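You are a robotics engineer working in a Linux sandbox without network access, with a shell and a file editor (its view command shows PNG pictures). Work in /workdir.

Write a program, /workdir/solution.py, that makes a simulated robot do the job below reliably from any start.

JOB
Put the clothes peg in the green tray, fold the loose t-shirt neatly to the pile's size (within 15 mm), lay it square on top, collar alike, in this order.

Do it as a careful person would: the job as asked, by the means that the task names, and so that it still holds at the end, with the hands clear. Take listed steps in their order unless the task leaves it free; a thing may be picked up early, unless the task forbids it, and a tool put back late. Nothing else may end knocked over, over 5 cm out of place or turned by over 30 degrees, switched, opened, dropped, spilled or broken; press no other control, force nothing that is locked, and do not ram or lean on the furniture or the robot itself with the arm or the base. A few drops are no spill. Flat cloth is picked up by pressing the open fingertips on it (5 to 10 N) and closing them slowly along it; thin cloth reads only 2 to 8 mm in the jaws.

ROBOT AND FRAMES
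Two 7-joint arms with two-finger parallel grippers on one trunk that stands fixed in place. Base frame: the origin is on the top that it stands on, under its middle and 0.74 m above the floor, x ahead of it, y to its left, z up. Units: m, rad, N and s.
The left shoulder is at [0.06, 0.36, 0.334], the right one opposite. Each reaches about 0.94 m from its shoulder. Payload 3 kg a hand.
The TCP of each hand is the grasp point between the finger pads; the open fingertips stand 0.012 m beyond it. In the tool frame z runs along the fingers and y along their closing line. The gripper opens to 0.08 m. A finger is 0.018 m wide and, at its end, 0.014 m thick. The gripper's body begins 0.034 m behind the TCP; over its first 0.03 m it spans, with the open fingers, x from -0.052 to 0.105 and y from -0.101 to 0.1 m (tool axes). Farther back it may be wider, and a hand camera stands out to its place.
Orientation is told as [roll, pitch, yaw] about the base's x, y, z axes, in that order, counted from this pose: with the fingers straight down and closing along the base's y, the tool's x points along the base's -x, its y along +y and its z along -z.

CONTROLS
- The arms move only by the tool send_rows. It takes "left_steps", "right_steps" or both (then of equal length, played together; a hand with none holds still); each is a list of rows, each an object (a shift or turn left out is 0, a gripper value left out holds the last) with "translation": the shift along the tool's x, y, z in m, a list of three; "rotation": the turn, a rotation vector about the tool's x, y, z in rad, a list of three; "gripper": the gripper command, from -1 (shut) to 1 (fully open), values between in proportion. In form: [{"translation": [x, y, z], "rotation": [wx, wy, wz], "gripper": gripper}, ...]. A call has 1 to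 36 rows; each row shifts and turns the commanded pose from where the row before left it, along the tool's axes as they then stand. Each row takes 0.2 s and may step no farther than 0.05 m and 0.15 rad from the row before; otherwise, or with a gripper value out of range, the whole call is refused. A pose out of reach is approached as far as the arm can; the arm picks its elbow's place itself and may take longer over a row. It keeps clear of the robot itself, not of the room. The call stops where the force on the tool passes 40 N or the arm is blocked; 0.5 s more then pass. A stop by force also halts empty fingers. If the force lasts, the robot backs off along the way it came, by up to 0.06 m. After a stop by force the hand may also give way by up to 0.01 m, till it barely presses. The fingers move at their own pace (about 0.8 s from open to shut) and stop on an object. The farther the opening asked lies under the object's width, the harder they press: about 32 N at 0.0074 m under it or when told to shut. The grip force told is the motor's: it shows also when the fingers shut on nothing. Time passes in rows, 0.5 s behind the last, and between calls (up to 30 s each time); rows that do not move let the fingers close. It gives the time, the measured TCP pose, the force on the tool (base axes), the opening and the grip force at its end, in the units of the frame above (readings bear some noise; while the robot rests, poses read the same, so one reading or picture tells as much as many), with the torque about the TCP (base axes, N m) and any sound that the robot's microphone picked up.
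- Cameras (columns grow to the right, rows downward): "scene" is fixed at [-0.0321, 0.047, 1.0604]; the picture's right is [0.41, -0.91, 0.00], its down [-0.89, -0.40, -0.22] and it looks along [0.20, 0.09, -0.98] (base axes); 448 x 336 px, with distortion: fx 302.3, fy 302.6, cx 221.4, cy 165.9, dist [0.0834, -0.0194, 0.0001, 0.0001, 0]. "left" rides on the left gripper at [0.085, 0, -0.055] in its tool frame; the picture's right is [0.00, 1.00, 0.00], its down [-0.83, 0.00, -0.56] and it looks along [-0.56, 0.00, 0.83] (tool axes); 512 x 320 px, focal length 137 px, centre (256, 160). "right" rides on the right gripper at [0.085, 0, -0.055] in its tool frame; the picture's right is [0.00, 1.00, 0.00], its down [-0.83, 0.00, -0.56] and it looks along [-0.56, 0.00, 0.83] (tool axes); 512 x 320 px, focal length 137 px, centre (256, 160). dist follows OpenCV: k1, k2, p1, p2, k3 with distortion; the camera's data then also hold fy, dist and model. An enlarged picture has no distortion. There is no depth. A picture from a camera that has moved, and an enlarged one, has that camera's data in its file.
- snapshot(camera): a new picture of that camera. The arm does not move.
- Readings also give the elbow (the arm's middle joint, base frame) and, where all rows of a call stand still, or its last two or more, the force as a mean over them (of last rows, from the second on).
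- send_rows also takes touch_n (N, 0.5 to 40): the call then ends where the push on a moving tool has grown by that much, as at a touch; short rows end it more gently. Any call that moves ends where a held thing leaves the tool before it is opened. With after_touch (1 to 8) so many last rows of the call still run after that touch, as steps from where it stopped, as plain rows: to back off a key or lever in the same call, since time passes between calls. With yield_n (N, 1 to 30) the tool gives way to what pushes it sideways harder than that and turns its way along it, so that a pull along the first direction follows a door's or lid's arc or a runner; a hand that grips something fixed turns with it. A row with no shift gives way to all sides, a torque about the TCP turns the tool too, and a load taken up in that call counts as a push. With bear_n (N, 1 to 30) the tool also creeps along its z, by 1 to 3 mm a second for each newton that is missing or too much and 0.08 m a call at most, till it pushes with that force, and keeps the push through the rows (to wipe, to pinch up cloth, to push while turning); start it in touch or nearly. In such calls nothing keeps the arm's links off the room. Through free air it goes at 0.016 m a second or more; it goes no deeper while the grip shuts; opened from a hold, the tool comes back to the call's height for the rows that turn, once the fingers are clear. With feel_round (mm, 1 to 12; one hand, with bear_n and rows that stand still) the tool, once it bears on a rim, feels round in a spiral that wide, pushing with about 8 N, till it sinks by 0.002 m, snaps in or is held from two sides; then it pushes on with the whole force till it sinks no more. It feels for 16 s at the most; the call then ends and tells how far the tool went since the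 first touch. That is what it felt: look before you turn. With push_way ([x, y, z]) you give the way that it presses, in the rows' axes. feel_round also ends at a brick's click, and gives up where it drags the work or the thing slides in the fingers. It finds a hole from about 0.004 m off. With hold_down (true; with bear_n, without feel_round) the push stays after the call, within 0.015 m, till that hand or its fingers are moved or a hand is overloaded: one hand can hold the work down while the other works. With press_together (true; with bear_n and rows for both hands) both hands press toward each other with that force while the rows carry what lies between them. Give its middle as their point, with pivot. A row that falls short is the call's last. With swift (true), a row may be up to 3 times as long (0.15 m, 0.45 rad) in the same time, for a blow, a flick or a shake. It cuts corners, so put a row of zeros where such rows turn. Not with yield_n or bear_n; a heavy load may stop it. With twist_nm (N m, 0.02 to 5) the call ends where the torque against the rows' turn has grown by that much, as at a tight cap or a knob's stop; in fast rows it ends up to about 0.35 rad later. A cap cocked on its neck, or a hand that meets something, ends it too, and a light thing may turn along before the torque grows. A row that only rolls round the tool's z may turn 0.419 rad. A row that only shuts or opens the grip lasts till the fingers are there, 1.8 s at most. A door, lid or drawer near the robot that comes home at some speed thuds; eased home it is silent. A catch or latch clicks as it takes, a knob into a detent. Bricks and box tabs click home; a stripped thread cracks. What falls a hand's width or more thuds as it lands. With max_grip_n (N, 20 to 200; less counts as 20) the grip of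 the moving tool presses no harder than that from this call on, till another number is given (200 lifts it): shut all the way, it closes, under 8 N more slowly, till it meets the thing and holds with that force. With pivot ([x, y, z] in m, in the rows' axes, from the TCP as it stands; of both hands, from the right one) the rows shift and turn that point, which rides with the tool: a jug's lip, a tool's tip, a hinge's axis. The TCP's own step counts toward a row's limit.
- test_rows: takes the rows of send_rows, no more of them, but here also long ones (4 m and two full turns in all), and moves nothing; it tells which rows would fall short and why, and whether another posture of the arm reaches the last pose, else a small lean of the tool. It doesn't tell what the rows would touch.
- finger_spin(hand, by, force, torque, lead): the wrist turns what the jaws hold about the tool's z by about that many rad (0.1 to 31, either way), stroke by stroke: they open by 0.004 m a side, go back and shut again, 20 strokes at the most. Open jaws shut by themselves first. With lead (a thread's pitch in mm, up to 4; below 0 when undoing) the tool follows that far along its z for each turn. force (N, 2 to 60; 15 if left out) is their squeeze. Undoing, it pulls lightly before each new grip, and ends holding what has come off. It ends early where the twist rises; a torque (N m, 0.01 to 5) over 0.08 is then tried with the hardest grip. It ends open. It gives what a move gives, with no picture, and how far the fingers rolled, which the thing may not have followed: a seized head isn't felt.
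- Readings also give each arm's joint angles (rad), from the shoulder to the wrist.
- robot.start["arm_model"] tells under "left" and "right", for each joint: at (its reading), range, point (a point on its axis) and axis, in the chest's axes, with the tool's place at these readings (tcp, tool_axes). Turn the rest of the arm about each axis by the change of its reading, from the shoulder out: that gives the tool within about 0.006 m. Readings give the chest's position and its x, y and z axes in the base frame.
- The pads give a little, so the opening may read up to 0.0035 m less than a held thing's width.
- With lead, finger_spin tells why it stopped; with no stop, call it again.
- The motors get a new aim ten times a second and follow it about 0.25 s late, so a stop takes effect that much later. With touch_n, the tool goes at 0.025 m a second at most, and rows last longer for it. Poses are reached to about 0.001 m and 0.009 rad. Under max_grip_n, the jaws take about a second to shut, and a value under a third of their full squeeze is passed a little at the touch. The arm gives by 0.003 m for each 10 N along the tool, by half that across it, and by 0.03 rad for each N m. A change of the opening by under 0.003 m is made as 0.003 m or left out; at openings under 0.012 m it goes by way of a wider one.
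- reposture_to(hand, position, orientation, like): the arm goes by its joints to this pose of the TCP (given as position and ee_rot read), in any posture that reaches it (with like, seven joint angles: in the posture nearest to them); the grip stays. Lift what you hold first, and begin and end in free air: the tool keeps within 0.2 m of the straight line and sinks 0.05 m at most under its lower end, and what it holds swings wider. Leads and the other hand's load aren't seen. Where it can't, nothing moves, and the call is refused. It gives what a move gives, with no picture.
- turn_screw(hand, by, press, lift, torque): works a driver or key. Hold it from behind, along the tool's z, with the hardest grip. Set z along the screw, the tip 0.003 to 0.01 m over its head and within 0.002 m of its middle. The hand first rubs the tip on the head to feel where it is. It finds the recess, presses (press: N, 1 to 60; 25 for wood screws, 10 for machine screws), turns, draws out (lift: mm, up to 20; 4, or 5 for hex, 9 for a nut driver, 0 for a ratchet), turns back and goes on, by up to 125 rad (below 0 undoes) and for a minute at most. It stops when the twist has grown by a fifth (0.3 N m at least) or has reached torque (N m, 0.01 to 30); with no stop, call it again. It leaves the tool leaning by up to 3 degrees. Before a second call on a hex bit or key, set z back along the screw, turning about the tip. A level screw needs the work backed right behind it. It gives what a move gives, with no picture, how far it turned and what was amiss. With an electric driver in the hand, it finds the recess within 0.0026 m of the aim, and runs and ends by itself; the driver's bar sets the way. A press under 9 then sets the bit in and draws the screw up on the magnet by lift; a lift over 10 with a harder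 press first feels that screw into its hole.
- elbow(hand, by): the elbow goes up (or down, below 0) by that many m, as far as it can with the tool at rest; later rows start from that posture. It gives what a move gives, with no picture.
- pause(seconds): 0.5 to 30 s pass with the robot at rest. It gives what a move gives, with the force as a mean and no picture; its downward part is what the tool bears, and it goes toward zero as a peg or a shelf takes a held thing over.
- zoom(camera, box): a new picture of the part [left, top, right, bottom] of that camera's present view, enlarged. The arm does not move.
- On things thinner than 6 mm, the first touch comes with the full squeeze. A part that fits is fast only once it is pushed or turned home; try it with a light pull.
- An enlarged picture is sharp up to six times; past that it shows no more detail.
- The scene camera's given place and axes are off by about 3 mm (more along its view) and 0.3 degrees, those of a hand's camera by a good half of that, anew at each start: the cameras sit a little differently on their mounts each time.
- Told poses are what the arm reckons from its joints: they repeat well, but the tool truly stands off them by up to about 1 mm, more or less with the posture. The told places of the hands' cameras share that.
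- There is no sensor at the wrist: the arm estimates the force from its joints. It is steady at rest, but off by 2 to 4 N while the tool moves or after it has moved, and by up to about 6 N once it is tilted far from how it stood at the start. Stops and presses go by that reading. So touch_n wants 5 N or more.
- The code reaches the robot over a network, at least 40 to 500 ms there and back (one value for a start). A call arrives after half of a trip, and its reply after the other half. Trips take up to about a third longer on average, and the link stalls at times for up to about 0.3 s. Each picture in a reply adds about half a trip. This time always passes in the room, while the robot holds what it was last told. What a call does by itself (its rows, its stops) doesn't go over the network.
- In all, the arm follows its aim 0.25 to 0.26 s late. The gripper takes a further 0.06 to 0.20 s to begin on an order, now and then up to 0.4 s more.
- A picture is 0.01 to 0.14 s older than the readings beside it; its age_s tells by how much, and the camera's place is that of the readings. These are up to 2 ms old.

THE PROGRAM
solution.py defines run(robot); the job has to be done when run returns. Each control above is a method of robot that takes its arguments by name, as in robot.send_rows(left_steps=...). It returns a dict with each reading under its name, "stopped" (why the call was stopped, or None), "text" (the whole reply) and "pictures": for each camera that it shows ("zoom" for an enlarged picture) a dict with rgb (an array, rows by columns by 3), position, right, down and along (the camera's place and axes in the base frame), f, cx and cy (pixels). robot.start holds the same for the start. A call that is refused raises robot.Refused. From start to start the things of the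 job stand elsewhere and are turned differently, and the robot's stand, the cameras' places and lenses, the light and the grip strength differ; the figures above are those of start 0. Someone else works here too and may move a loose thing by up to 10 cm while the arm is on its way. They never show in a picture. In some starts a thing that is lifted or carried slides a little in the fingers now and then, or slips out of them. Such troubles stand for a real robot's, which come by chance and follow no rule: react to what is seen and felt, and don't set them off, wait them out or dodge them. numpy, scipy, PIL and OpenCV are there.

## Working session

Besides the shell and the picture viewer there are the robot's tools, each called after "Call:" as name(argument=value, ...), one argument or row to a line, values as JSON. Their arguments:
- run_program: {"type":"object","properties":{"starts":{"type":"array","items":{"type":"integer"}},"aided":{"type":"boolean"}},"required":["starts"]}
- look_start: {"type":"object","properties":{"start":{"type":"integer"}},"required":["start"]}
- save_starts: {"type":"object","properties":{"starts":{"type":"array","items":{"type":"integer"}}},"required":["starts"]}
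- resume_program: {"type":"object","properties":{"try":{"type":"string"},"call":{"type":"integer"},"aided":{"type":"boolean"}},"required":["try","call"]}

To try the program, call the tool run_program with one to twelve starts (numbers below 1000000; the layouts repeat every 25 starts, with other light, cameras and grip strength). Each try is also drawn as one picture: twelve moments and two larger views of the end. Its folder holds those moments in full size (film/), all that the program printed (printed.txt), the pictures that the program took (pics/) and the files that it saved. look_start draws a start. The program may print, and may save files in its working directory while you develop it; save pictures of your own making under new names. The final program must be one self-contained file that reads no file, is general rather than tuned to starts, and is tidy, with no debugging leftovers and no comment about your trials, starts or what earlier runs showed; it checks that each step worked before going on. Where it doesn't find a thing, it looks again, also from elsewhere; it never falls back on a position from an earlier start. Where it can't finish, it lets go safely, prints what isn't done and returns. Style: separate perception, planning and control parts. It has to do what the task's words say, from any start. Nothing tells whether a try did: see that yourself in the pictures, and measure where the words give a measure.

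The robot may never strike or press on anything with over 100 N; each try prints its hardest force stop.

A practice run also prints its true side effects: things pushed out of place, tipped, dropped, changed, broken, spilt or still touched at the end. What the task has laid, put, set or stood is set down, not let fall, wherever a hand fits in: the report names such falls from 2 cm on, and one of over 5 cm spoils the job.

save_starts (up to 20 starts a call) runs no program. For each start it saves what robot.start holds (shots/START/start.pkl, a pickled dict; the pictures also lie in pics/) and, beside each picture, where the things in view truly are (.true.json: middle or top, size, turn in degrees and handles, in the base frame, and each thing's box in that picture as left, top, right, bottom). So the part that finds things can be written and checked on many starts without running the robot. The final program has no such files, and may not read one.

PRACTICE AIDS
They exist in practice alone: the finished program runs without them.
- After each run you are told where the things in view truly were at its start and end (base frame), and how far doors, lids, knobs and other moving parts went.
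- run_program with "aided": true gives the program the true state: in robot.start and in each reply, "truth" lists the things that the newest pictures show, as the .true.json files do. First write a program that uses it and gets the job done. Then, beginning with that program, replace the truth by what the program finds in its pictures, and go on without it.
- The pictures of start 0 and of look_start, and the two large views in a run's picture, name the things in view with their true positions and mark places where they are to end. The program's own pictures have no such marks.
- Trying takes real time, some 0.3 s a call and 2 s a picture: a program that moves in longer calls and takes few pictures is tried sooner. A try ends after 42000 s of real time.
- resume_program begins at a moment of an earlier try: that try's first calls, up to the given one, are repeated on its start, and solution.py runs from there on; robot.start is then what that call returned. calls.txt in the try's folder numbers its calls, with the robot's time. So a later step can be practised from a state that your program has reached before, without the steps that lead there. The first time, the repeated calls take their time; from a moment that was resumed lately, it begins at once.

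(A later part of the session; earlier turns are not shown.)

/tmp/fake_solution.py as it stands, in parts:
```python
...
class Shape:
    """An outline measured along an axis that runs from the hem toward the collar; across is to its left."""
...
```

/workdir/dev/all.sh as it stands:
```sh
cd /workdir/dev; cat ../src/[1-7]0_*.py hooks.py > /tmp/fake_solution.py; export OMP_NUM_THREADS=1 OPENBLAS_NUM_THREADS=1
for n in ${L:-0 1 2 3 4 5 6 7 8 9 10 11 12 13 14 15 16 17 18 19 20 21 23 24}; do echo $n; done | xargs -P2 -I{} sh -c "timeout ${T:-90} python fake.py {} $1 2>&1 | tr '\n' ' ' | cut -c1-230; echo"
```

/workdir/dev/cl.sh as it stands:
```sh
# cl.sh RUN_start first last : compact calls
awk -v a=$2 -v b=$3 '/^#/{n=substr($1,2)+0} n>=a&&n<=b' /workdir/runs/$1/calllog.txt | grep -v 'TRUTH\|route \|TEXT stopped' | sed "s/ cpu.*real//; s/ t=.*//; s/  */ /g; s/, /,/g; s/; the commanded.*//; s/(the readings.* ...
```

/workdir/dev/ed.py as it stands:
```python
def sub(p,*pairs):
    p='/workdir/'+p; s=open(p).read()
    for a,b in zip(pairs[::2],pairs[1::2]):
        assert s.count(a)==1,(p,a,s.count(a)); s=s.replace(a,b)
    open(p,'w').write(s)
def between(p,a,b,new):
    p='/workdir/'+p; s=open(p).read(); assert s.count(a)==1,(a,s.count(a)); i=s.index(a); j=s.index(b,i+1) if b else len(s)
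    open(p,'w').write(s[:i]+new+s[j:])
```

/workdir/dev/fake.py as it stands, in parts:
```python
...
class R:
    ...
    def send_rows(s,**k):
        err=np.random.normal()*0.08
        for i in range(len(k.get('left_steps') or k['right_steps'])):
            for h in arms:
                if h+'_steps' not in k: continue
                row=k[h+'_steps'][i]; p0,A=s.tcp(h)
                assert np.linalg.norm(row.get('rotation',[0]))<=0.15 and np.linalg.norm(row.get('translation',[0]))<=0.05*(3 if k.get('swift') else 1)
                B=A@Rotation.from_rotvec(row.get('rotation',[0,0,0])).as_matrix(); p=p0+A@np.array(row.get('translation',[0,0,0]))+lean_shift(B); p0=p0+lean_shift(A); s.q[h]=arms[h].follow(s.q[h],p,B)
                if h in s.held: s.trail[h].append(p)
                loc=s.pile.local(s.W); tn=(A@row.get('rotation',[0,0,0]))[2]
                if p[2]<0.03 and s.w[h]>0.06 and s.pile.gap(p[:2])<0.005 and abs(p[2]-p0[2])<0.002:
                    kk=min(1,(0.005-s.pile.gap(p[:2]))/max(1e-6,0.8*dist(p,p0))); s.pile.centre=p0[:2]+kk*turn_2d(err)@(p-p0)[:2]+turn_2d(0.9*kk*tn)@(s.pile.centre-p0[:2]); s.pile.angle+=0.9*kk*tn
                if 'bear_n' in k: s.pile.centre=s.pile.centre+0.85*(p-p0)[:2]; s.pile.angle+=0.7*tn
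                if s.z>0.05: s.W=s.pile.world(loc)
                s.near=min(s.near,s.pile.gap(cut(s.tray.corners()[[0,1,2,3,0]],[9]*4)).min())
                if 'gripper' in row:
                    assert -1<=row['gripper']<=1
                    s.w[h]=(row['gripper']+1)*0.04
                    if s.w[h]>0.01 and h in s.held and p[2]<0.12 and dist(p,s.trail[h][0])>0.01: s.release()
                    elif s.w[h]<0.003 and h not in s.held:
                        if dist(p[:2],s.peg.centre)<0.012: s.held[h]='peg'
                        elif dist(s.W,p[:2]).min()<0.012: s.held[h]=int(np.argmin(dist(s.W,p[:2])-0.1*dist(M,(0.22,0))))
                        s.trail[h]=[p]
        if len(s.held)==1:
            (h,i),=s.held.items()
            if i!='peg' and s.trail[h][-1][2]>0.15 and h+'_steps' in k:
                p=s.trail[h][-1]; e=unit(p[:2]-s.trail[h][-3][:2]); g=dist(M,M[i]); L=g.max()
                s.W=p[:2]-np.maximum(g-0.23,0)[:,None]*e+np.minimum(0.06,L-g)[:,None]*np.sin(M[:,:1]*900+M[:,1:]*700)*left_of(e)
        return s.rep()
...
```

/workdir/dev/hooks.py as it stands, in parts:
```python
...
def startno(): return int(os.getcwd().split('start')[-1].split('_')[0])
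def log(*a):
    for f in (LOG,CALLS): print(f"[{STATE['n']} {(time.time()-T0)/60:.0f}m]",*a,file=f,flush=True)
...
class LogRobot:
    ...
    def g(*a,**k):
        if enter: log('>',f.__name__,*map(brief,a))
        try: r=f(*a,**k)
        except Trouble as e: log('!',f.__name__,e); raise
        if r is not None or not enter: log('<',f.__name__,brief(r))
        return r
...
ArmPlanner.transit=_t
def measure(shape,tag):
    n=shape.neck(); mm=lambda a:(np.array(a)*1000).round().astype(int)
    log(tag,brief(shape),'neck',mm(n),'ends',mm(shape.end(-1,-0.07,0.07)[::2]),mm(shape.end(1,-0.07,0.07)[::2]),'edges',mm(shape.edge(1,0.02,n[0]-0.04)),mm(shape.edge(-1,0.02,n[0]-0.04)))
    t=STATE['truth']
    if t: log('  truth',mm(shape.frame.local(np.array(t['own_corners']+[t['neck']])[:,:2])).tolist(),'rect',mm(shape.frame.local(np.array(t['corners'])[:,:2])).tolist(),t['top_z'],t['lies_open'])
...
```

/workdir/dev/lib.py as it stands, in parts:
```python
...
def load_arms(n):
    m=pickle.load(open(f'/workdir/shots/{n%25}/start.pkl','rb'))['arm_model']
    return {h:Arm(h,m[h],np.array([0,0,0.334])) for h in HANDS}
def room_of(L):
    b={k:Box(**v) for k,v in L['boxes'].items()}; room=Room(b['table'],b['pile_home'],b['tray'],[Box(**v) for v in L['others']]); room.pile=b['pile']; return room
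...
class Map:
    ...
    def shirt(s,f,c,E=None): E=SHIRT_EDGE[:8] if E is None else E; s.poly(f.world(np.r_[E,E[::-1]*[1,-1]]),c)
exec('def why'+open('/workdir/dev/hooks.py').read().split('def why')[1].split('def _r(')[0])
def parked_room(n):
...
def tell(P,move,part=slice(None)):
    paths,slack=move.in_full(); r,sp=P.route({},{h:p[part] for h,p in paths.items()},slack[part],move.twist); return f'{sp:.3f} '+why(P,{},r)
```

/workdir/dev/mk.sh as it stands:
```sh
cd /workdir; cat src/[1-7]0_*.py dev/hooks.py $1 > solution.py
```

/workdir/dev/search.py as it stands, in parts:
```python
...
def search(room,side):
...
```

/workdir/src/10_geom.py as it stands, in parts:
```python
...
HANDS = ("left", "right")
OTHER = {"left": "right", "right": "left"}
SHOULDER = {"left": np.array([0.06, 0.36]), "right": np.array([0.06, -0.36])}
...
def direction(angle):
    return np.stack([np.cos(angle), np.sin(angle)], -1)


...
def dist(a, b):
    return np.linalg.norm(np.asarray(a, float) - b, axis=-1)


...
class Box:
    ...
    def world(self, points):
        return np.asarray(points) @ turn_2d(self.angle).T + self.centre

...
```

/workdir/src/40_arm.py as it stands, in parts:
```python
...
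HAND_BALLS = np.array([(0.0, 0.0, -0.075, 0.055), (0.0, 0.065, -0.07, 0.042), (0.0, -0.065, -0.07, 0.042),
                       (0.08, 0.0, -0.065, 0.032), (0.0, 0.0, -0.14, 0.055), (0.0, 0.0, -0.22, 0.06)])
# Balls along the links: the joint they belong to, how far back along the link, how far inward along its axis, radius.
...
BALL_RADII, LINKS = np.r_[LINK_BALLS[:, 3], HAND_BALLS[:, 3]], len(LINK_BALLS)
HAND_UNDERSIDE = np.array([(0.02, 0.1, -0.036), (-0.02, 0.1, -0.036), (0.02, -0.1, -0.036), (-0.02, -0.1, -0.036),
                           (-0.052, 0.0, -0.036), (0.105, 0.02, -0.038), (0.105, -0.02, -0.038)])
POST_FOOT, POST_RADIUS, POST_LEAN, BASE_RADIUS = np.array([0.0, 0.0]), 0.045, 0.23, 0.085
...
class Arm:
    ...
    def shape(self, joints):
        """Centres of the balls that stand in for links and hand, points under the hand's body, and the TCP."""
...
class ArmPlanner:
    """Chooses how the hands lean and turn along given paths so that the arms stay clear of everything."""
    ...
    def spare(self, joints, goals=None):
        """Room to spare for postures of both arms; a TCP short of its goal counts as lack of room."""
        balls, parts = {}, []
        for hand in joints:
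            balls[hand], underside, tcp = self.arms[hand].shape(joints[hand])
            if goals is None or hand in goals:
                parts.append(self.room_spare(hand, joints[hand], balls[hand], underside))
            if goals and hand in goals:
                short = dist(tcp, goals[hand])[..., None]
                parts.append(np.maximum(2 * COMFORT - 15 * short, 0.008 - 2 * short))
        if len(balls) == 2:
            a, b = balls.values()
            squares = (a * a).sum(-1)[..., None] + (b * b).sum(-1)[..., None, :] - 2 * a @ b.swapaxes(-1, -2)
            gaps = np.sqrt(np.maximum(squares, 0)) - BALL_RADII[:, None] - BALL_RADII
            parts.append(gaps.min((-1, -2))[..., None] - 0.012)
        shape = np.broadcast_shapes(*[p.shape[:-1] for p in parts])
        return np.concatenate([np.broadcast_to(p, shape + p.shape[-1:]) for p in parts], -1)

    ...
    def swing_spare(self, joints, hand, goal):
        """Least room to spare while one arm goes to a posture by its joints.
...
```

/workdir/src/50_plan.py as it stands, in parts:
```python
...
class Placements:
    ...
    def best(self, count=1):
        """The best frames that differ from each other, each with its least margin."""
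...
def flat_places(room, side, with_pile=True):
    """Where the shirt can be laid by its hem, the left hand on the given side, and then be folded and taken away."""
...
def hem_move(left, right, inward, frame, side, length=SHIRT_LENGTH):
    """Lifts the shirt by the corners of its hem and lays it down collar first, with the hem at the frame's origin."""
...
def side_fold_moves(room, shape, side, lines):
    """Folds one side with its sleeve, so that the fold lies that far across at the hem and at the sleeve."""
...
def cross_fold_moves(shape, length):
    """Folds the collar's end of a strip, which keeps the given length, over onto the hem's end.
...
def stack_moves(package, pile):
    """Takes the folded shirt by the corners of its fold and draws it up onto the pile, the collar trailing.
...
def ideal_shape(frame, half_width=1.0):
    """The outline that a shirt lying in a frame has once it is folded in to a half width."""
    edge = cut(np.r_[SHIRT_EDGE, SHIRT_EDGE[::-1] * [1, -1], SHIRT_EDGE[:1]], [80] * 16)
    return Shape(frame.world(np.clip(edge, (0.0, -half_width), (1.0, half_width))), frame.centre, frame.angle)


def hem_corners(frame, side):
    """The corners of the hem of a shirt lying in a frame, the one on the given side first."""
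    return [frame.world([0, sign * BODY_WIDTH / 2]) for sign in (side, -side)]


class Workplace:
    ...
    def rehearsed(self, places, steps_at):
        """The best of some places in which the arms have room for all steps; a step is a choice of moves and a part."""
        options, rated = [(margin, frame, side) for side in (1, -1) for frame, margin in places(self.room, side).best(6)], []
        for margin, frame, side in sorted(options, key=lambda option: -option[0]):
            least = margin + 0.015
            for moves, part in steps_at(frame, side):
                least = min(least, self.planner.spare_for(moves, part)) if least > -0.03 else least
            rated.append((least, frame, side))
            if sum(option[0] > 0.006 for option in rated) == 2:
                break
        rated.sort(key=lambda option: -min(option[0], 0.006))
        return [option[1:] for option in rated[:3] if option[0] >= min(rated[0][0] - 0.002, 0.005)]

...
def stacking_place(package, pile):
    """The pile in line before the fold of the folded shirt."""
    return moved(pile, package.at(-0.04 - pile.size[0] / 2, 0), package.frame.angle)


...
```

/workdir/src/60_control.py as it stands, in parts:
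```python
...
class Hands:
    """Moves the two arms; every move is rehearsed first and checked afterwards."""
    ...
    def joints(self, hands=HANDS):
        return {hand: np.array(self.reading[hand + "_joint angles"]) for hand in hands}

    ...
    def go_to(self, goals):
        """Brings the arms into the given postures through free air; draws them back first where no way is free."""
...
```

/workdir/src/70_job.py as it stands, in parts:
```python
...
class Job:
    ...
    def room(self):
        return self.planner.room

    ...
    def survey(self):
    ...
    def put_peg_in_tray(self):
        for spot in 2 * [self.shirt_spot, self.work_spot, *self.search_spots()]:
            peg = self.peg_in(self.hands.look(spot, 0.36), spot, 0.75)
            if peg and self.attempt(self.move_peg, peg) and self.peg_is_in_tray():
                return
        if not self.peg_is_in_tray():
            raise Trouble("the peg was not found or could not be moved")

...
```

```bash
cd /workdir/dev; C=190 sh cl.sh 062_start116 29 36; echo; C=190 sh cl.sh 062_start117 68 75; echo;  J=" " C=200 sh cl.sh 062_start119 247 249;  J=" " C=200 sh cl.sh 062_start119 280 280; grep -h 'hardest\|force' ../runs/062_start*/printed.txt | cut -c1-200 | sort | uniq -c | head
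```

```text
#29 zoom left 0.5s
[29 1m] < peg_in Box([0.128 0.037],115,[0.074 0.011])
[29 1m] > carry_peg Box([0.128 0.037],115,[0.074 0.011]) Box([0.393 0.509],40,[0.13 0.099])
[29 1m] choose [0.009] 1 {'left': ([0.128,0.037],[0.393,0.509])}
#30 reposture_to left 2.8s
 left p=[0.1344,0.0307,0.1284] rot=[-0.068,0.883,-0.913] F=[0.9,0.3,-0.9] w=0.08 g=0.0 
#31 reposture_to right 1.5s
 right p=[0.4802,-0.3595,0.2996] rot=[-0.002,0.0,0.003] F=[0.2,-1.0,-0.5] w=0.08 g=0.0 
#32 snapshot left 0.5s
#33 zoom left 0.5s
[33 1m] < peg_in Box([0.125 0.033],114,[0.074 0.011])
#34 send_rows 5 1.4s
 left p=[0.1288,0.0295,0.0567] rot=[0.005,0.4,-0.831] F=[0.5,0.3,1.3] w=0.0337 g=0.0 
#35 send_rows 3 1.6s
 left p=[0.1278,0.0293,0.0173] rot=[-0.002,0.398,-0.834] F=[0.3,-0.2,-0.4] w=0.0337 g=0.0 
#36 send_rows 5 2.2s
 left p=[0.1278,0.0294,0.0172] rot=[-0.002,0.396,-0.832] F=[0.5,-0.1,0.1] w=0.0104 g=23.1 
[36 1m] shut {'left': '104/0N'}

#68 reposture_to left 4.5s
 left p=[0.574,0.3139,0.1652] rot=[-0.004,0.002,-0.044] F=[-1.2,-1.7,0.4] w=0.0276 g=0.1 
#69 reposture_to right 1.4s
 right p=[0.4061,-0.5988,0.2996] rot=[-0.002,0.0,-0.599] F=[0.9,1.8,3.2] w=0.0801 g=0.1 
#70 send_rows 4 1.1s
 left p=[0.574,0.3137,0.0619] rot=[0.0,0.002,-0.037] F=[-0.6,-0.6,1.0] w=0.0752 g=0.0 
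#71 send_rows 6 2.6s
 left p=[0.5751,0.3127,0.0525] rot=[0.0,0.002,-0.037] F=[-1.3,-1.2,1.8] w=0.0752 g=0.0 
#72 send_rows 12 3.5s
[72 3m] STOPPED send_rows stopped in row 6 (left hand): the force on the tool passed its limit at 40 N 
 left p=[0.5847,0.3198,0.0506] rot=[0.0,0.002,-0.037] F=[-0.9,-2.4,2.8] w=0.0752 g=0.2 
#73 send_rows 4 2.9s
 left p=[0.5855,0.3197,0.1995] rot=[0.0,0.002,-0.037] F=[0.2,-0.7,-1.0] w=0.0752 g=0.1 
#74 reposture_to left 1.7s
 left p=[0.6954,0.3598,0.348] rot=[0.002,0.251,-0.003] F=[-1.4,-1.8,-2.3] w=0.0752 g=0.1 
#75 snapshot left 0.5s

#247 reposture_to right 2.6s
 right p=[0.2424,0.2638,0.1268] rot=[0.028,0.515,0.208] F=[1.6,0.4,1.0] w=0.0183 g=0.1 J=[1.19,0.714,-0.021,1.546,0.48,1.211,0.724]
#248 send_rows 2 1.2s
 left p=[0.1213,-0.0164,0.0534] rot=[-0.002,0.079,-2.777] F=[0.1,1.3,-0.9] w=0.0323 g=0.0 J=[1.466,0.216,-0.079,2.74,-0.291,0.211,-1.101]
 right p=[0.2407,0.2646,0.0532] rot=[0.002,0.398,0.333] F=[1.6,0.9,-0.7] w=0.0321 g=0.0 J=[1.241,0.829,-0.031,1.534,0.377,1.07,0.653]
#249 send_rows 3 4.5s
 left p=[0.1192,-0.0119,0.0397] rot=[-0.005,0.112,-2.777] F=[0.3,1.0,-2.3] w=0.0323 g=0.1 J=[1.536,0.262,-0.145,2.731,-0.382,0.192,-1.004]
 right p=[0.2369,0.2742,0.0291] rot=[-0.003,0.423,0.363] F=[2.5,0.1,-1.4] w=0.0321 g=0.0 J=[1.236,0.918,-0.016,1.44,0.368,1.1,0.639]
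 TEXT left hand out of reach,approached as far as the arm can: row 2 (row 2: the arm would meet the other arm; short by 0.013 m and 0.035 rad)
[249 57m] > set_down [0.343 0.157]
#280 send_rows 9 29.0s
 left p=[0.1896,-0.0548,0.0257] rot=[0.033,0.204,-2.848] F=[-1.3,-0.6,-0.7] w=0.0 g=28.7 J=[1.463,0.398,-0.213,2.546,-0.628,0.208,-0.969]
 right p=[0.3442,0.2015,0.0309] rot=[-0.15,-0.143,-2.82] F=[0.8,1.3,1.3] w=0.0036 g=32.4 J=[0.901,0.724,0.178,1.869,0.164,0.572,-2.557]
[280 61m] > set_down [0.343 0.157]
```

```bash
cd /workdir/dev; C=150 sh cl.sh 062_start113 252 264
```

```text
#252 send_rows 3 12.8s
 left p=[0.3856,0.0397,0.0223] rot=[-0.002,0.501,-1.089] F=[-4.7,-1.4,10.4] w=0.0319 g=1.2 
 right p=[0.2523,0.147,0.0215] rot=[0.016,0.44,3.044] F=[1.3,-2.8,8.7] w=0.0327 g=1.4 
#253 send_rows 5 24.0s
 left p=[0.3736,0.0332,0.0222] rot=[0.003,0.501,-1.089] F=[0.8,-1.0,8.1] w=0.0023 g=11.8 
 right p=[0.2506,0.1333,0.0219] rot=[0.0,0.438,3.04] F=[2.3,0.9,8.0] w=0.0019 g=17.4 
#254 send_rows 1 12.0s
 left p=[0.3736,0.0332,0.0222] rot=[0.003,0.501,-1.089] F=[0.8,-1.1,8.0] w=0.0023 g=11.7 
 right p=[0.2506,0.1333,0.0219] rot=[0.0,0.438,3.04] F=[2.3,1.0,8.1] w=0.0019 g=17.1 
[254 47m] shut {'left': '23/8N','right': '19/8N'}
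#255 send_rows 1 29.2s
 left p=[0.3746,0.0328,0.0243] rot=[0.003,0.503,-1.089] F=[0.4,-2.1,0.1] w=0.016 g=0.1 
 right p=[0.2505,0.1343,0.0241] rot=[0.0,0.436,3.042] F=[1.4,0.8,0.0] w=0.016 g=0.1 
#256 send_rows 1 8.7s
 left p=[0.3716,0.0341,0.0376] rot=[0.003,0.503,-1.089] F=[0.0,-2.9,-1.2] w=0.016 g=0.1 
 right p=[0.2504,0.1307,0.0372] rot=[0.01,0.438,3.048] F=[2.5,-0.7,-0.4] w=0.016 g=0.1 
#257 send_rows 5 13.9s
 left p=[0.3839,0.0366,0.0218] rot=[-0.007,0.496,-1.096] F=[-2.1,0.0,8.5] w=0.0319 g=0.1 
 right p=[0.2496,0.1443,0.0217] rot=[0.004,0.447,3.035] F=[0.8,-0.6,6.9] w=0.0323 g=1.0 
#258 send_rows 5 18.2s
 left p=[0.3711,0.0296,0.022] rot=[-0.005,0.494,-1.091] F=[2.2,-0.7,9.7] w=0.0023 g=18.4 
 right p=[0.248,0.1307,0.0217] rot=[-0.011,0.445,3.032] F=[2.6,2.3,8.3] w=0.0 g=6.9 
#259 send_rows 1 8.2s
 left p=[0.3711,0.0296,0.022] rot=[-0.005,0.494,-1.091] F=[2.3,-0.5,9.6] w=0.0023 g=18.3 
 right p=[0.248,0.1307,0.0217] rot=[-0.011,0.445,3.032] F=[2.5,2.3,8.3] w=0.0 g=7.1 
[259 48m] shut {'left': '23/10N','right': '0/8N'}
#260 send_rows 1 24.8s
 right p=[0.2478,0.1314,0.024] rot=[-0.011,0.445,3.032] F=[2.8,0.5,0.5] w=0.016 g=0.0 
#261 send_rows 1 8.5s
 right p=[0.2474,0.1276,0.0369] rot=[-0.003,0.446,3.029] F=[2.7,-0.3,-0.9] w=0.016 g=0.1 
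#262 send_rows 5 14.3s
 right p=[0.2473,0.1414,0.0215] rot=[0.002,0.447,3.041] F=[3.2,-0.7,9.0] w=0.0323 g=0.2 
#263 send_rows 5 16.3s
 right p=[0.2455,0.1277,0.0215] rot=[-0.002,0.442,3.042] F=[2.5,4.0,9.0] w=0.0 g=9.9 
#264 send_rows 1 7.8s
 right p=[0.2455,0.1277,0.0215] rot=[-0.002,0.442,3.042] F=[2.5,4.1,9.0] w=0.0 g=9.6 
[264 50m] shut {'right': '0/9N'}
[264 50m] ! fold_and_stack the fingers got no hold of the shirt
[264 50m] > set_down [0.343 0.157]
```

```bash
cd /workdir/dev; J=" " C=200 sh cl.sh 062_start115 27 34; cat ../runs/062_start115/printed.txt | head; grep -h 'passed its limit' ../runs/06[0-2]*/log.txt | wc -l;  grep 'passed its limit' ../runs/06[0-2]*/log.txt | cut -c9-110
```

```text
#27 reposture_to right 1.0s
 right p=[0.3918,-0.2193,0.6005] rot=[0.0,0.002,0.403] F=[2.1,-0.9,-2.7] w=0.0799 g=0.1 J=[0.386,-0.524,0.01,1.89,0.003,1.777,-0.007]
#28 snapshot left 0.6s
#29 zoom left 0.4s
[29 1m] < peg_in Box([ 0.104 -0.213],78,[0.074 0.011])
#30 send_rows 3 1.0s
 left p=[0.1069,-0.2117,0.0614] rot=[-0.201,-0.19,-1.821] F=[-0.4,-0.1,0.6] w=0.0343 g=0.0 J=[1.236,0.527,0.232,2.171,0.389,0.384,-0.764]
#31 send_rows 3 1.6s
 left p=[0.1075,-0.2117,0.0222] rot=[-0.201,-0.2,-1.81] F=[0.1,-0.2,0.5] w=0.0343 g=0.1 J=[1.216,0.628,0.253,2.147,0.401,0.298,-0.794]
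#32 send_rows 5 1.2s
[32 1m] STOPPED send_rows stopped in row 4 (left hand): the force on the tool passed its limit at 40 N 
 left p=[0.1076,-0.2118,0.0238] rot=[-0.194,-0.208,-1.812] F=[-0.5,-0.1,0.2] w=0.0102 g=19.7 J=[1.216,0.623,0.255,2.154,0.401,0.286,-0.796]
#33 send_rows 1 1.0s
 left p=[0.1076,-0.2118,0.0238] rot=[-0.194,-0.208,-1.812] F=[-0.4,0.1,-0.2] w=0.0102 g=20.2 J=[1.216,0.623,0.255,2.154,0.401,0.286,-0.796]
[33 1m] shut {'left': '102/-0N'}
#34 send_rows 17 4.8s
 left p=[0.5973,-0.2907,0.1984] rot=[-0.129,-0.464,-0.321] F=[-0.9,-1.2,0.7] w=0.0102 g=20.3 J=[1.203,0.967,-0.466,1.18,0.34,0.614,0.424]
16
060_start103/log.txt:[170 48m] STOPPED send_rows stopped in row 3 (left hand): the force on the tool p
060_start106/log.txt:[68 2m] STOPPED send_rows stopped in row 3 (left hand): the force on the tool pas
060_start106/log.txt:[69 2m] STOPPED send_rows stopped in row 3 (left hand): the force on the tool pas
060_start107/log.txt:[226 49m] STOPPED send_rows stopped in row 3 (left hand): the force on the tool p
060_start108/log.txt:[299 73m] STOPPED send_rows stopped in row 16 (right hand): the force on the tool
060_start111/log.txt:[35 1m] STOPPED send_rows stopped in row 3 (left hand): the force on the tool pas
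061_start102/log.txt:[149 6m] STOPPED send_rows stopped in row 3 (left hand): the force on the tool pa
061_start102/log.txt:[168 6m] STOPPED send_rows stopped in row 3 (left hand): the force on the tool pa
061_start105/log.txt:[154 5m] STOPPED send_rows stopped in row 12 (left hand): the force on the tool p
061_start107/log.txt:[44 1m] STOPPED send_rows stopped in row 3 (left hand): the force on the tool pas
061_start109/log.txt:[69 2m] STOPPED send_rows stopped in row 3 (left hand): the force on the tool pas
061_start109/log.txt:[85 3m] STOPPED send_rows stopped in row 3 (left hand): the force on the tool pas
061_start109/log.txt:[93 3m] STOPPED send_rows stopped in row 3 (left hand): the force on the tool pas
061_start109/log.txt:[101 3m] STOPPED send_rows stopped in row 4 (left hand): the force on the tool pa
062_start115/log.txt:[32 1m] STOPPED send_rows stopped in row 4 (left hand): the force on the tool pas
062_start117/log.txt:[72 3m] STOPPED send_rows stopped in row 6 (left hand): the force on the tool pas
```

```bash
cd /workdir/dev; cat > t9.py <<'EOF'
from lib import *
import re
names=['sh+','sh-','ua1','ua2','el+','el-','fa1','fa2','fa3','wr+','wr','h0','h+','h-','cam','h1','h2']
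A=load_arms(0); seen=set(); ok=[]
for d in sorted(glob.glob('/workdir/runs/0[56]*_start*')):
    if not os.path.exists(d+'/calllog.txt'): continue
    J={}; n=0
    for l in open(d+'/calllog.txt'):
        if l[0]=='#': n=l.split()[0]
        m=re.match(r'\s+(left|right) p=.*J=(\[.*\])',l)
        if m: J[m[1]]=np.array(eval(m[2]))
        if 'would meet' in l and len(J)==2:
            a,b=[A[h].shape(J[h])[0] for h in HANDS]; g=dist(a[:,None],b)-BALL_RADII[:,None]-BALL_RADII; i,j=np.unravel_index(g.argmin(),g.shape)
            h=l.split()[1]; key=(d,names[i],names[j],'other' in l)
            if key in seen or h not in HANDS: continue
            seen.add(key)
            if 'other arm' in l: print(d[14:],n,h,'arms',names[i],names[j],'%.3f'%(g.min()-0.012),(b[j]-a[i]).round(2))
            else:
                balls=A[h].shape(J[h])[0]; flat,z=balls[:,:2],balls[:,2]; col=lambda c,top:np.hypot(dist(flat,c),np.maximum(z-top,0))-BALL_RADII
                S=dict(foot=col(POST_FOOT,.1)-.034,pole=np.hypot(flat[:,0]+POST_LEAN*(z-.11),flat[:,1])-BALL_RADII-.036,obase=col(SHOULDER[OTHER[h]],.3)-BASE_RADIUS-.018,base=np.r_[np.ones(9),col(SHOULDER[h],.34)[9:]]-BASE_RADIUS-.022)
                k=min(S,key=lambda k:S[k].min()); print(d[14:],n,h,re.search('would meet (.*?);',l)[1],k,names[S[k].argmin()],'%.3f'%S[k].min(),balls[S[k].argmin()].round(3))
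EOF
OMP_NUM_THREADS=1 python3 t9.py
```

```text
051_start29 #311 left arms fa3 h2 0.006 [-0.06  0.05 -0.09]
052_start50 #162 left the robot's body pole h- -0.002 [0.061 0.052 0.086]
052_start53 #129 right the robot's body pole wr -0.013 [0.045 0.035 0.22 ]
052_start54 #196 right arms h- h2 -0.001 [ 0.05 -0.01 -0.1 ]
052_start58 #382 right arms sh- cam 0.015 [ 0.08 -0.05 -0.07]
052_start63 #260 left arms h2 el+ -0.004 [ 0.04 -0.08  0.08]
060_start104 #376 right arms h- h2 0.030 [-0.02  0.01 -0.14]
060_start105 #86 left the robot's body base wr+ 0.046 [0.265 0.325 0.268]
060_start107 #123 left arms fa2 fa2 0.002 [ 0.1  -0.01 -0.05]
060_start107 #345 left arms h2 fa3 -0.033 [0.07 0.04 0.01]
060_start111 #102 left arms h- h2 0.022 [-0.05  0.02 -0.13]
062_start114 #292 left the robot's body base wr+ 0.053 [0.157 0.168 0.295]
062_start116 #193 left arms fa2 fa2 0.013 [ 0.12  0.01 -0.04]
062_start117 #124 left the robot's body base wr+ 0.053 [0.15  0.164 0.301]
062_start117 #298 left arms h- h2 0.001 [-0.03 -0.   -0.11]
062_start117 #408 left arms h+ fa3 0.005 [0.04 0.01 0.09]
062_start118 #51 right the robot's body obase h+ 0.003 [0.1   0.218 0.126]
062_start119 #249 left arms sh- wr+ 0.013 [ 0.08 -0.09 -0.07]
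062_start121 #200 right arms h- h2 0.024 [-0.    0.   -0.14]
062_start123 #212 right arms h2 fa3 -0.006 [0.1  0.04 0.03]
```

```bash
cd /workdir/dev; cat > /tmp/e.py <<'EOF'
import sys; sys.path.insert(0,'/workdir/dev')
from ed import *
sub('src/40_arm.py','''(0.0, 0.0, -0.14, 0.055), (0.0, 0.0, -0.22, 0.06)])''','''(0.0, 0.0, -0.14, 0.055), (0.0, 0.0, -0.22, 0.06),
                       (0.0, 0.0, -0.01, 0.025)])''',
'''HAND_UNDERSIDE = ''','''# How far each ball has to keep from the other arm's.
BALL_BERTHS = BALL_RADII + np.r_[0.018, 0.018, [0.006] * 5, 0.011, [0.006] * 10]
HAND_UNDERSIDE = ''',
'''BALL_RADII[:, None] - BALL_RADII
            parts.append(gaps.min((-1, -2))[..., None] - 0.012)''','''BALL_BERTHS[:, None] - BALL_BERTHS
            parts.append(gaps.min((-1, -2))[..., None])''')
sub('dev/hooks.py','''def measure(''','''_go=Hands.go_to
def _g(s,goals):
    STATE.setdefault('gos',[]).append((s.joints(),goals)); pickle.dump(STATE['gos'],open('gos.pkl','wb')); return _go(s,goals)
Hands.go_to=_g
_rp=Hands.reposture
def _p(s,hand,posture):
    j=s.joints(); sp=s.planner.swing_spare(j,hand,posture) if s.planner.room else None; r=_rp(s,hand,posture)
    if not r: log('REPOSTURE failed',hand,np.array(sp),j['left'],j['right'],posture)
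    return r
Hands.reposture=_p
def measure(''')
EOF
python3 /tmp/e.py; L="23 24 1 4 15 21 5 19 17 0" T=250 timeout 575 sh all.sh
```

```text
23 calls 254 cpu 124 pile off 0.009 6 tray 0.024 shirt [ 0.002 -0.002] [0.235 0.184] peg True 

1 calls 265 cpu 54 pile off 0.003 3 tray 0.019 shirt [ 0.001 -0.002] [0.233 0.185] peg True 

4 calls 345 cpu 57 pile off 0.011 3 tray 0.020 shirt [ 0.004 -0.001] [0.235 0.184] peg True 


15 calls 249 cpu 41 pile off 0.017 14 tray 0.024 shirt [ 0.003 -0.001] [0.236 0.184] peg True 

21 calls 268 cpu 46 pile off 0.003 -6 tray 0.021 shirt [ 0.003 -0.001] [0.236 0.184] peg True 

5 calls 245 cpu 38 pile off 0.013 5 tray 0.093 shirt [0.004 0.001] [0.237 0.185] peg True 

19 calls 244 cpu 61 pile off 0.013 3 tray 0.040 shirt [0.003 0.   ] [0.236 0.186] peg True 

0 calls 310 cpu 104 pile off 0.015 3 tray 0.022 shirt [0.004 0.001] [0.235 0.184] peg True 

17 calls 378 cpu 158 pile off 0.013 8 tray 0.088 shirt [0.002 0.   ] [0.235 0.186] peg True 
```

```bash
cd /workdir/dev; cat > /tmp/e.py <<'EOF'
import sys; sys.path.insert(0,'/workdir/dev')
from ed import *
sub('dev/fake.py',"""                if 'bear_n' in k: s.pile""","""                if 'bear_n' in k and p[2]<0.03: s.tray.centre=s.tray.centre+(p-p0)[:2]; s.peg.centre=s.peg.centre+(p-p0)[:2]
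                elif 'bear_n' in k: s.pile""")
EOF
python3 /tmp/e.py; L="24 18 8" T=280 timeout 575 sh all.sh; grep -c TRANSIT /tmp/fake/*/log.txt | grep -v ':0'; grep -h '\] !' /tmp/fake/999_start{23,24,0,17,4,18,8}/log.txt | cut -c1-100
cat > x7.py <<'EOF'
CAP=12
def experiment(job):
    job.survey(); job.put_peg_in_tray(); log('PEG DONE')
    for i,(before,goals) in enumerate(pickle.load(open(f'/workdir/dev/gos/{startno()%25}.pkl','rb'))[8:]):
        for g in (before,goals):
            try: job.hands.go_to(g)
            except NoRoom: log('! STUCK',i)
    job.work_spot=None
EOF
mkdir -p gos; for n in 23 24 1 4 15 21 5 19 17 0 18 8; do cp /tmp/fake/999_start$n/gos.pkl gos/$n.pkl; done; cd ..; sh dev/mk.sh dev/x7.py
```

```text
Not done ['put the peg in the tray', 'fold the t-shirt neatly and lay it on the pile'] the peg was not found or could not be moved 18 calls 277 cpu 110 pile off 0.000 0 tray 0.106 shirt [-0.077  0.273] [0.222 0.19 ] peg False 

Not done ['put the peg in the tray', 'fold the t-shirt neatly and lay it on the pile'] the peg was not found or could not be moved 8 calls 279 cpu 94 pile off 0.000 0 tray 0.114 shirt [0.174 0.27 ] [0.19  0.195] peg False 


/tmp/fake/999_start12/log.txt:1
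/tmp/fake/999_start15/log.txt:2
/tmp/fake/999_start17/log.txt:1
/tmp/fake/999_start18/log.txt:4
/tmp/fake/999_start2/log.txt:1
/tmp/fake/999_start20/log.txt:1
/tmp/fake/999_start23/log.txt:1
/tmp/fake/999_start5/log.txt:3
/tmp/fake/999_start54/log.txt:2
/tmp/fake/999_start8/log.txt:2
[209 2m] ! fold_and_stack a fold could not be made
[354 4m] ! fold_and_stack a fold could not be made
[35 0m] ! carry_peg the fingers got no hold of the peg
[50 0m] ! carry_peg the fingers got no hold of the peg
[65 0m] ! carry_peg the fingers got no hold of the peg
[80 0m] ! carry_peg the fingers got no hold of the peg
[40 0m] ! carry_peg the fingers got no hold of the peg
[55 1m] ! carry_peg the fingers got no hold of the peg
[70 1m] ! carry_peg the fingers got no hold of the peg
[89 1m] ! carry_peg the fingers got no hold of the peg
[102 1m] ! carry_peg the fingers got no hold of the peg
[121 1m] ! carry_peg the fingers got no hold of the peg
[140 1m] ! carry_peg the fingers got no hold of the peg
[34 0m] ! carry_peg the fingers got no hold of the peg
[49 0m] ! carry_peg the fingers got no hold of the peg
[66 0m] ! carry_peg the fingers got no hold of the peg
[81 0m] ! carry_peg the fingers got no hold of the peg
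[96 0m] ! carry_peg the fingers got no hold of the peg
[111 0m] ! carry_peg the fingers got no hold of the peg
[126 0m] ! carry_peg the fingers got no hold of the peg
[36 0m] ! carry_peg the fingers got no hold of the peg
[51 0m] ! carry_peg the fingers got no hold of the peg
[66 0m] ! carry_peg the fingers got no hold of the peg
[81 0m] ! carry_peg the fingers got no hold of the peg
[94 0m] ! carry_peg the fingers got no hold of the peg
[109 1m] ! carry_peg the fingers got no hold of the peg
[158 1m] ! carry_peg the fingers got no hold of the peg
[173 1m] ! carry_peg the fingers got no hold of the peg
[188 1m] ! carry_peg the fingers got no hold of the peg
[203 1m] ! carry_peg the fingers got no hold of the peg
[216 2m] ! carry_peg the fingers got no hold of the peg
[231 2m] ! carry_peg the fingers got no hold of the peg
[36 0m] ! carry_peg the fingers got no hold of the peg
[51 0m] ! carry_peg the fingers got no hold of the peg
[66 0m] ! carry_peg the fingers got no hold of the peg
[81 1m] ! carry_peg the fingers got no hold of the peg
[96 1m] ! carry_peg the fingers got no hold of the peg
[112 1m] ! carry_peg the fingers got no hold of the peg
[160 1m] ! carry_peg the fingers got no hold of the peg
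[175 1m] ! carry_peg the fingers got no hold of the peg
[190 1m] ! carry_peg the fingers got no hold of the peg
[205 1m] ! carry_peg the fingers got no hold of the peg
[219 1m] ! carry_peg the fingers got no hold of the peg
[234 1m] ! carry_peg the fingers got no hold of the peg
```

```bash
cd /workdir/dev; sed -i 's/if dist(p\[:2\],s.peg.centre)<0.012:/if s.peg.gap(p[:2])<0.002:/' fake.py; for n in 17 0 24; do echo "== $n"; grep 'rehearsed\|FAILED\|\] !\|TRANSIT\|_fault' /tmp/fake/999_start$n/log.txt | grep -v 'of the peg' | cut -c1-200 | tail -12; done; grep -B3 -A3 'choose FAILED' /tmp/fake/999_start17/calllog.txt | grep route | head; grep -B3 -A3 'choose FAILED' /tmp/fake/999_start24/calllog.txt | grep route | tail -5
```

```text
== 17
[124 1m] TRANSIT 0.0 {'left': array([ 0.192, -0.013,  0.2  ,  0.131,  0.   , -2.594]), 'right': array([ 0.48, -0.36,  0.3 ,  0.  ,  0.  , -0.  ])} {'right': array([ 0.58, -0.36,  0.3 ,  0.  ,  0.  , -
[206 2m] < rehearsed ((Box([0.46 0.02],130,[0. 0.]),-1),(Box([0.52 0.06],140,[0. 0.]),-1))
[252 2m] < rehearsed ((Box([ 0.228 -0.05 ],50,[0. 0.]),1),(Box([ 0.215 -0.025],45,[0. 0.]),1))
[299 2m] < strip_fault 0.005
[314 2m] < package_fault 0.008
[348 3m] < stack_fault 0.004
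[348 3m] choose FAILED []
[348 3m] choose FAILED []
[348 3m] choose FAILED []
== 0
[122 0m] < rehearsed ((Box([0.22 0.22],310,[0. 0.]),1),(Box([0.26 0.24],310,[0. 0.]),1))
[164 1m] < rehearsed ((Box([ 0.253 -0.062],55,[0. 0.]),1),(Box([0.19  0.013],35,[0. 0.]),1),(Box([ 0.228 -0.05 ],50,[0. 0.]),1))
[212 1m] < strip_fault 0.004
[229 2m] < package_fault 0.007
[272 2m] < stack_fault 0.011
== 24
[170 2m] choose FAILED [-0.012, -0.014, -0.009, -0.017, -0.01, -0.016, -0.009, -0.022]
[183 2m] choose FAILED [-0.023, -0.015, -0.012, -0.021, -0.015, -0.016, -0.009, -0.014]
[196 2m] choose FAILED [-0.011, -0.012, -0.016, -0.016, -0.017, -0.015, -0.02, -0.014]
[209 2m] ! fold_and_stack a fold could not be made
[217 2m] < rehearsed ((Box([ 0.52 -0.12],200,[0. 0.]),-1),(Box([0.38 0.08],250,[0. 0.]),-1))
[265 4m] < rehearsed ((Box([0.403 0.1  ],260,[0. 0.]),-1),(Box([0.228 0.175],290,[0. 0.]),1))
[315 4m] < strip_fault 0.001
[315 4m] choose FAILED [-0.015, -0.018, -0.013, -0.016, -0.014, -0.013, -0.02, -0.015]
[328 4m] choose FAILED [-0.016, -0.01, -0.011, -0.017, -0.027, -0.016, -0.008, -0.015]
[341 4m] choose FAILED [-0.014, -0.012, -0.016, -0.017, -0.017, -0.014, -0.017, -0.017]
[354 4m] ! fold_and_stack a fold could not be made
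[362 4m] < rehearsed ((Box([ 0.52 -0.12],200,[0. 0.]),-1),(Box([ 0.2  -0.32],20,[0. 0.]),1))
    route choose l.sign@1/8:-0.008 arms@2/8:-0.005
    route choose l.limit@7/8:-0.015 arms@1/8:-0.004
    route choose l.limit@7/8:-0.014 arms@1/8:-0.008
    route choose l.sign@2/8:-0.017 arms@1/8:-0.013
    route choose l.limit@7/8:-0.017 r.sign@2/8:-0.002
```

```bash
cd /workdir/dev; cat > t9.py <<'EOF'
from lib import *
n=int(sys.argv[1]); d=glob.glob(f'/workdir/runs/06[02]_start{100+n}')[0]; room=room_of([l for l in pickle.load(open(d+'/looks.pkl','rb')) if l['stage']=='lay_flat'][0]); P=ArmPlanner(load_arms(n),room)
M=Map(room,str(n),500); side=int(sys.argv[2])
for i,(frame,margin) in enumerate(flat_places(room,side).best(10)):
    flat, strip = ideal_shape(frame), ideal_shape(frame, 0.09)
    package = Shape(strip.outline, frame.world([0.19, 0]), frame.angle + math.pi)
    steps=[(cross_fold_moves(strip, 0.233)[2:], slice(None)),([hem_move(*hem_corners(frame, side), direction(frame.angle), frame, side)], slice(-6,None)),(stack_moves(package, stacking_place(package, room.pile)), slice(None)),*[(side_fold_moves(room, flat, sign, (sign * 0.09,) * 2), slice(None)) for sign in (1, -1)]]
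    out=[]
    for moves,part in steps:
        r=max((tell(P,m,part) for m in moves),key=lambda s:float(s.split()[0])); out.append(r if float(r.split()[0])<0.004 else r.split()[0])
        if float(r.split()[0])<-0.015: break
    print(side,i,frame.centre,round(math.degrees(frame.angle)),'%.3f'%margin,' | '.join(out),flush=True)
    if i in (0,3,6,9): M.shirt(frame,[(255,0,0),(0,0,255),(200,0,200),(0,200,200)][i//3])
cv2.imwrite(f'/tmp/m{side}.png',M.im)
EOF
export OMP_NUM_THREADS=1; (python3 t9.py 24 1 > /tmp/a.txt 2>&1 & python3 t9.py 24 -1 > /tmp/b.txt 2>&1; wait); cat /tmp/a.txt /tmp/b.txt; python3 -c "
import cv2,numpy as np; cv2.imwrite('/tmp/t.png',np.hstack([cv2.imread(f'/tmp/m{s}.png') for s in (1,-1)]))"
```

```text
1 0 [0.428 0.1  ] 255 -0.011 0.002 arms@7/8:0.002 | -0.017 l.sign@2/5:-0.017 l.wall@4/5:0.002
1 1 [0.44  0.138] 250 -0.013 0.005 | -0.010 l.wall@4/5:-0.010 l.sign@2/5:-0.003 | -0.008 l.obase@9/9:-0.008 arms@9/9:-0.008 | 0.008 | 0.023
1 2 [0.44 0.15] 240 -0.013 -0.000 r.wall@7/8:-0.000 arms@6/8:-0.000 | 0.000 l.wall@4/5:0.000 | 0.001 l.obase@7/9:0.001 arms@9/9:0.007 | 0.017 | 0.012
1 3 [0.415 0.163] 250 -0.013 -0.017 arms@7/8:-0.017 r.wall@7/8:-0.008
1 4 [0.465 0.125] 245 -0.017 0.004 | -0.018 l.wall@4/5:-0.018 l.sign@2/5:-0.013
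1 5 [0.39  0.113] 260 -0.017 0.003 arms@6/8:0.003 | 0.003 l.wall@4/5:0.003 l.sign@2/5:0.008 | -0.010 l.obase@9/9:-0.010 arms@8/9:-0.004 | 0.019 | 0.009
1 6 [0.203 0.175] 290 -0.017 -0.011 arms@1/8:-0.011 l.sign@2/8:-0.006 | 0.019 | -0.001 arms@8/9:-0.001 r.limit@5/9:0.001 | -0.001 r.sign@2/8:-0.001 r.sign@2/8:0.003 | -0.025 r.limit@1/8:-0.025 l.limit@1/8:-0.005
1 7 [0.178 0.175] 295 -0.018 -0.006 l.limit@7/8:-0.006 arms@3/8:-0.003 | 0.010 | 0.002 arms@1/9:0.002 | 0.014 | -0.030 r.limit@1/8:-0.030 l.pole@2/8:0.003
1 8 [0.403 0.138] 255 -0.019 -0.008 r.wall@7/8:-0.008 arms@1/8:0.004 | 0.004 | -0.006 l.obase@8/9:-0.006 arms@2/9:-0.001 | 0.016 | 0.015
1 9 [0.453 0.125] 235 -0.021 -0.003 r.wall@7/8:-0.003 r.pile@2/8:0.003 | 0.000 l.wall@4/5:0.000 | 0.004 | 0.010 | 0.011
-1 0 [0.453 0.15 ] 230 -0.010 -0.005 l.wall@7/8:-0.005 r.wall@7/8:-0.003 | 0.005 | 0.006 | 0.017 | 0.010
-1 1 [0.428 0.1  ] 255 -0.011 -0.003 arms@5/8:-0.003 l.pile@2/8:0.004 | -0.019 r.sign@2/5:-0.019 r.sign@3/5:-0.001
-1 2 [0.44 0.15] 240 -0.013 -0.001 arms@7/8:-0.001 l.wall@8/8:0.002 | 0.001 r.wall@4/5:0.001 r.sign@2/5:0.006 | 0.005 | 0.013 | 0.010
-1 3 [0.44  0.138] 250 -0.013 -0.005 arms@6/8:-0.005 r.wall@7/8:0.008 | 0.001 r.wall@4/5:0.001 r.sign@2/5:0.002 | -0.010 r.sign@2/9:-0.010 l.obase@9/9:-0.008 | 0.010 | 0.021
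-1 4 [0.415 0.163] 250 -0.013 0.001 l.wall@7/8:0.001 arms@2/8:0.001 | 0.008 | 0.002 arms@8/9:0.002 l.obase@9/9:0.005 | 0.020 | 0.015
-1 5 [0.465 0.138] 225 -0.015 -0.015 l.wall@7/8:-0.015 arms@7/8:-0.008 | 0.009 | 0.001 l.pole@6/9:0.001 r.limit@8/9:0.001 | -0.000 l.sign@2/8:-0.000 | 0.015
-1 6 [0.465 0.125] 245 -0.017 -0.010 l.wall@7/8:-0.010 arms@6/8:0.001 | -0.017 r.wall@4/5:-0.017 r.sign@2/5:-0.015
-1 7 [0.39  0.113] 260 -0.017 -0.011 arms@1/8:-0.011 r.wall@8/8:-0.007 | 0.002 r.sign@2/5:0.002 r.wall@4/5:0.008 | -0.013 l.obase@9/9:-0.013 r.sign@2/9:-0.010 | 0.017 | 0.008
-1 8 [0.203 0.175] 290 -0.017 -0.009 l.limit@7/8:-0.009 r.sign@3/8:-0.004 | 0.001 l.limit@4/5:0.001 | 0.009 | -0.001 r.sign@2/8:-0.001 r.sign@2/8:0.003 | -0.025 r.limit@1/8:-0.025 l.limit@6/8:0.001
-1 9 [0.178 0.175] 295 -0.018 -0.004 l.limit@7/8:-0.004 arms@2/8:-0.001 | 0.002 l.limit@4/5:0.002 | 0.006 | 0.011 | -0.022 l.obase@2/8:-0.022 r.pole@2/8:-0.020
```

View /tmp/t.png

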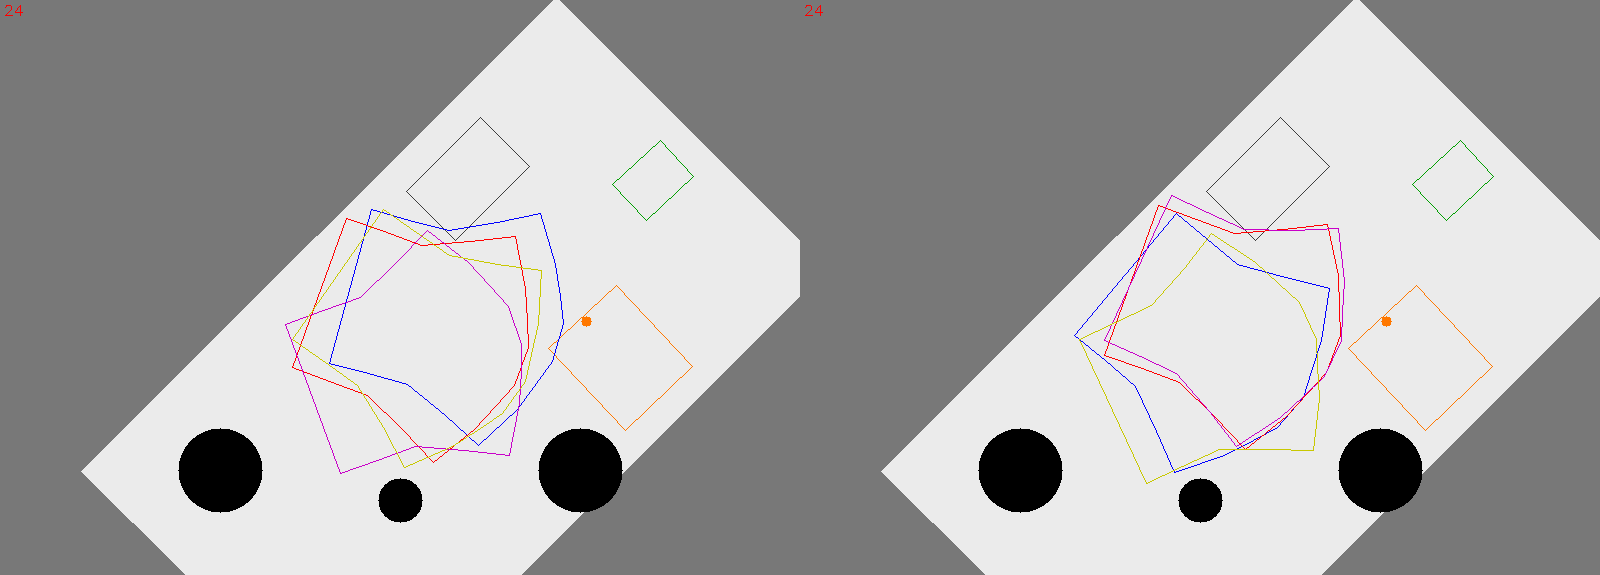

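```bash
cd /workdir/dev; sed -i 's/places(self.room, side).best(6)\]/places(self.room, side).best(9)]/' ../src/50_plan.py; L="18 8" T=200 timeout 575 sh all.sh; for n in 18 8; do cp /tmp/fake/999_start$n/gos.pkl gos/$n.pkl; done; cd ..; sh dev/mk.sh dev/x7.py
```

```text
8 calls 227 cpu 46 pile off 0.010 3 tray 0.015 shirt [ 0.003 -0.001] [0.236 0.184] peg True 

18 calls 277 cpu 135 pile off 0.004 0 tray 0.101 shirt [0.003 0.001] [0.236 0.185] peg True 
```

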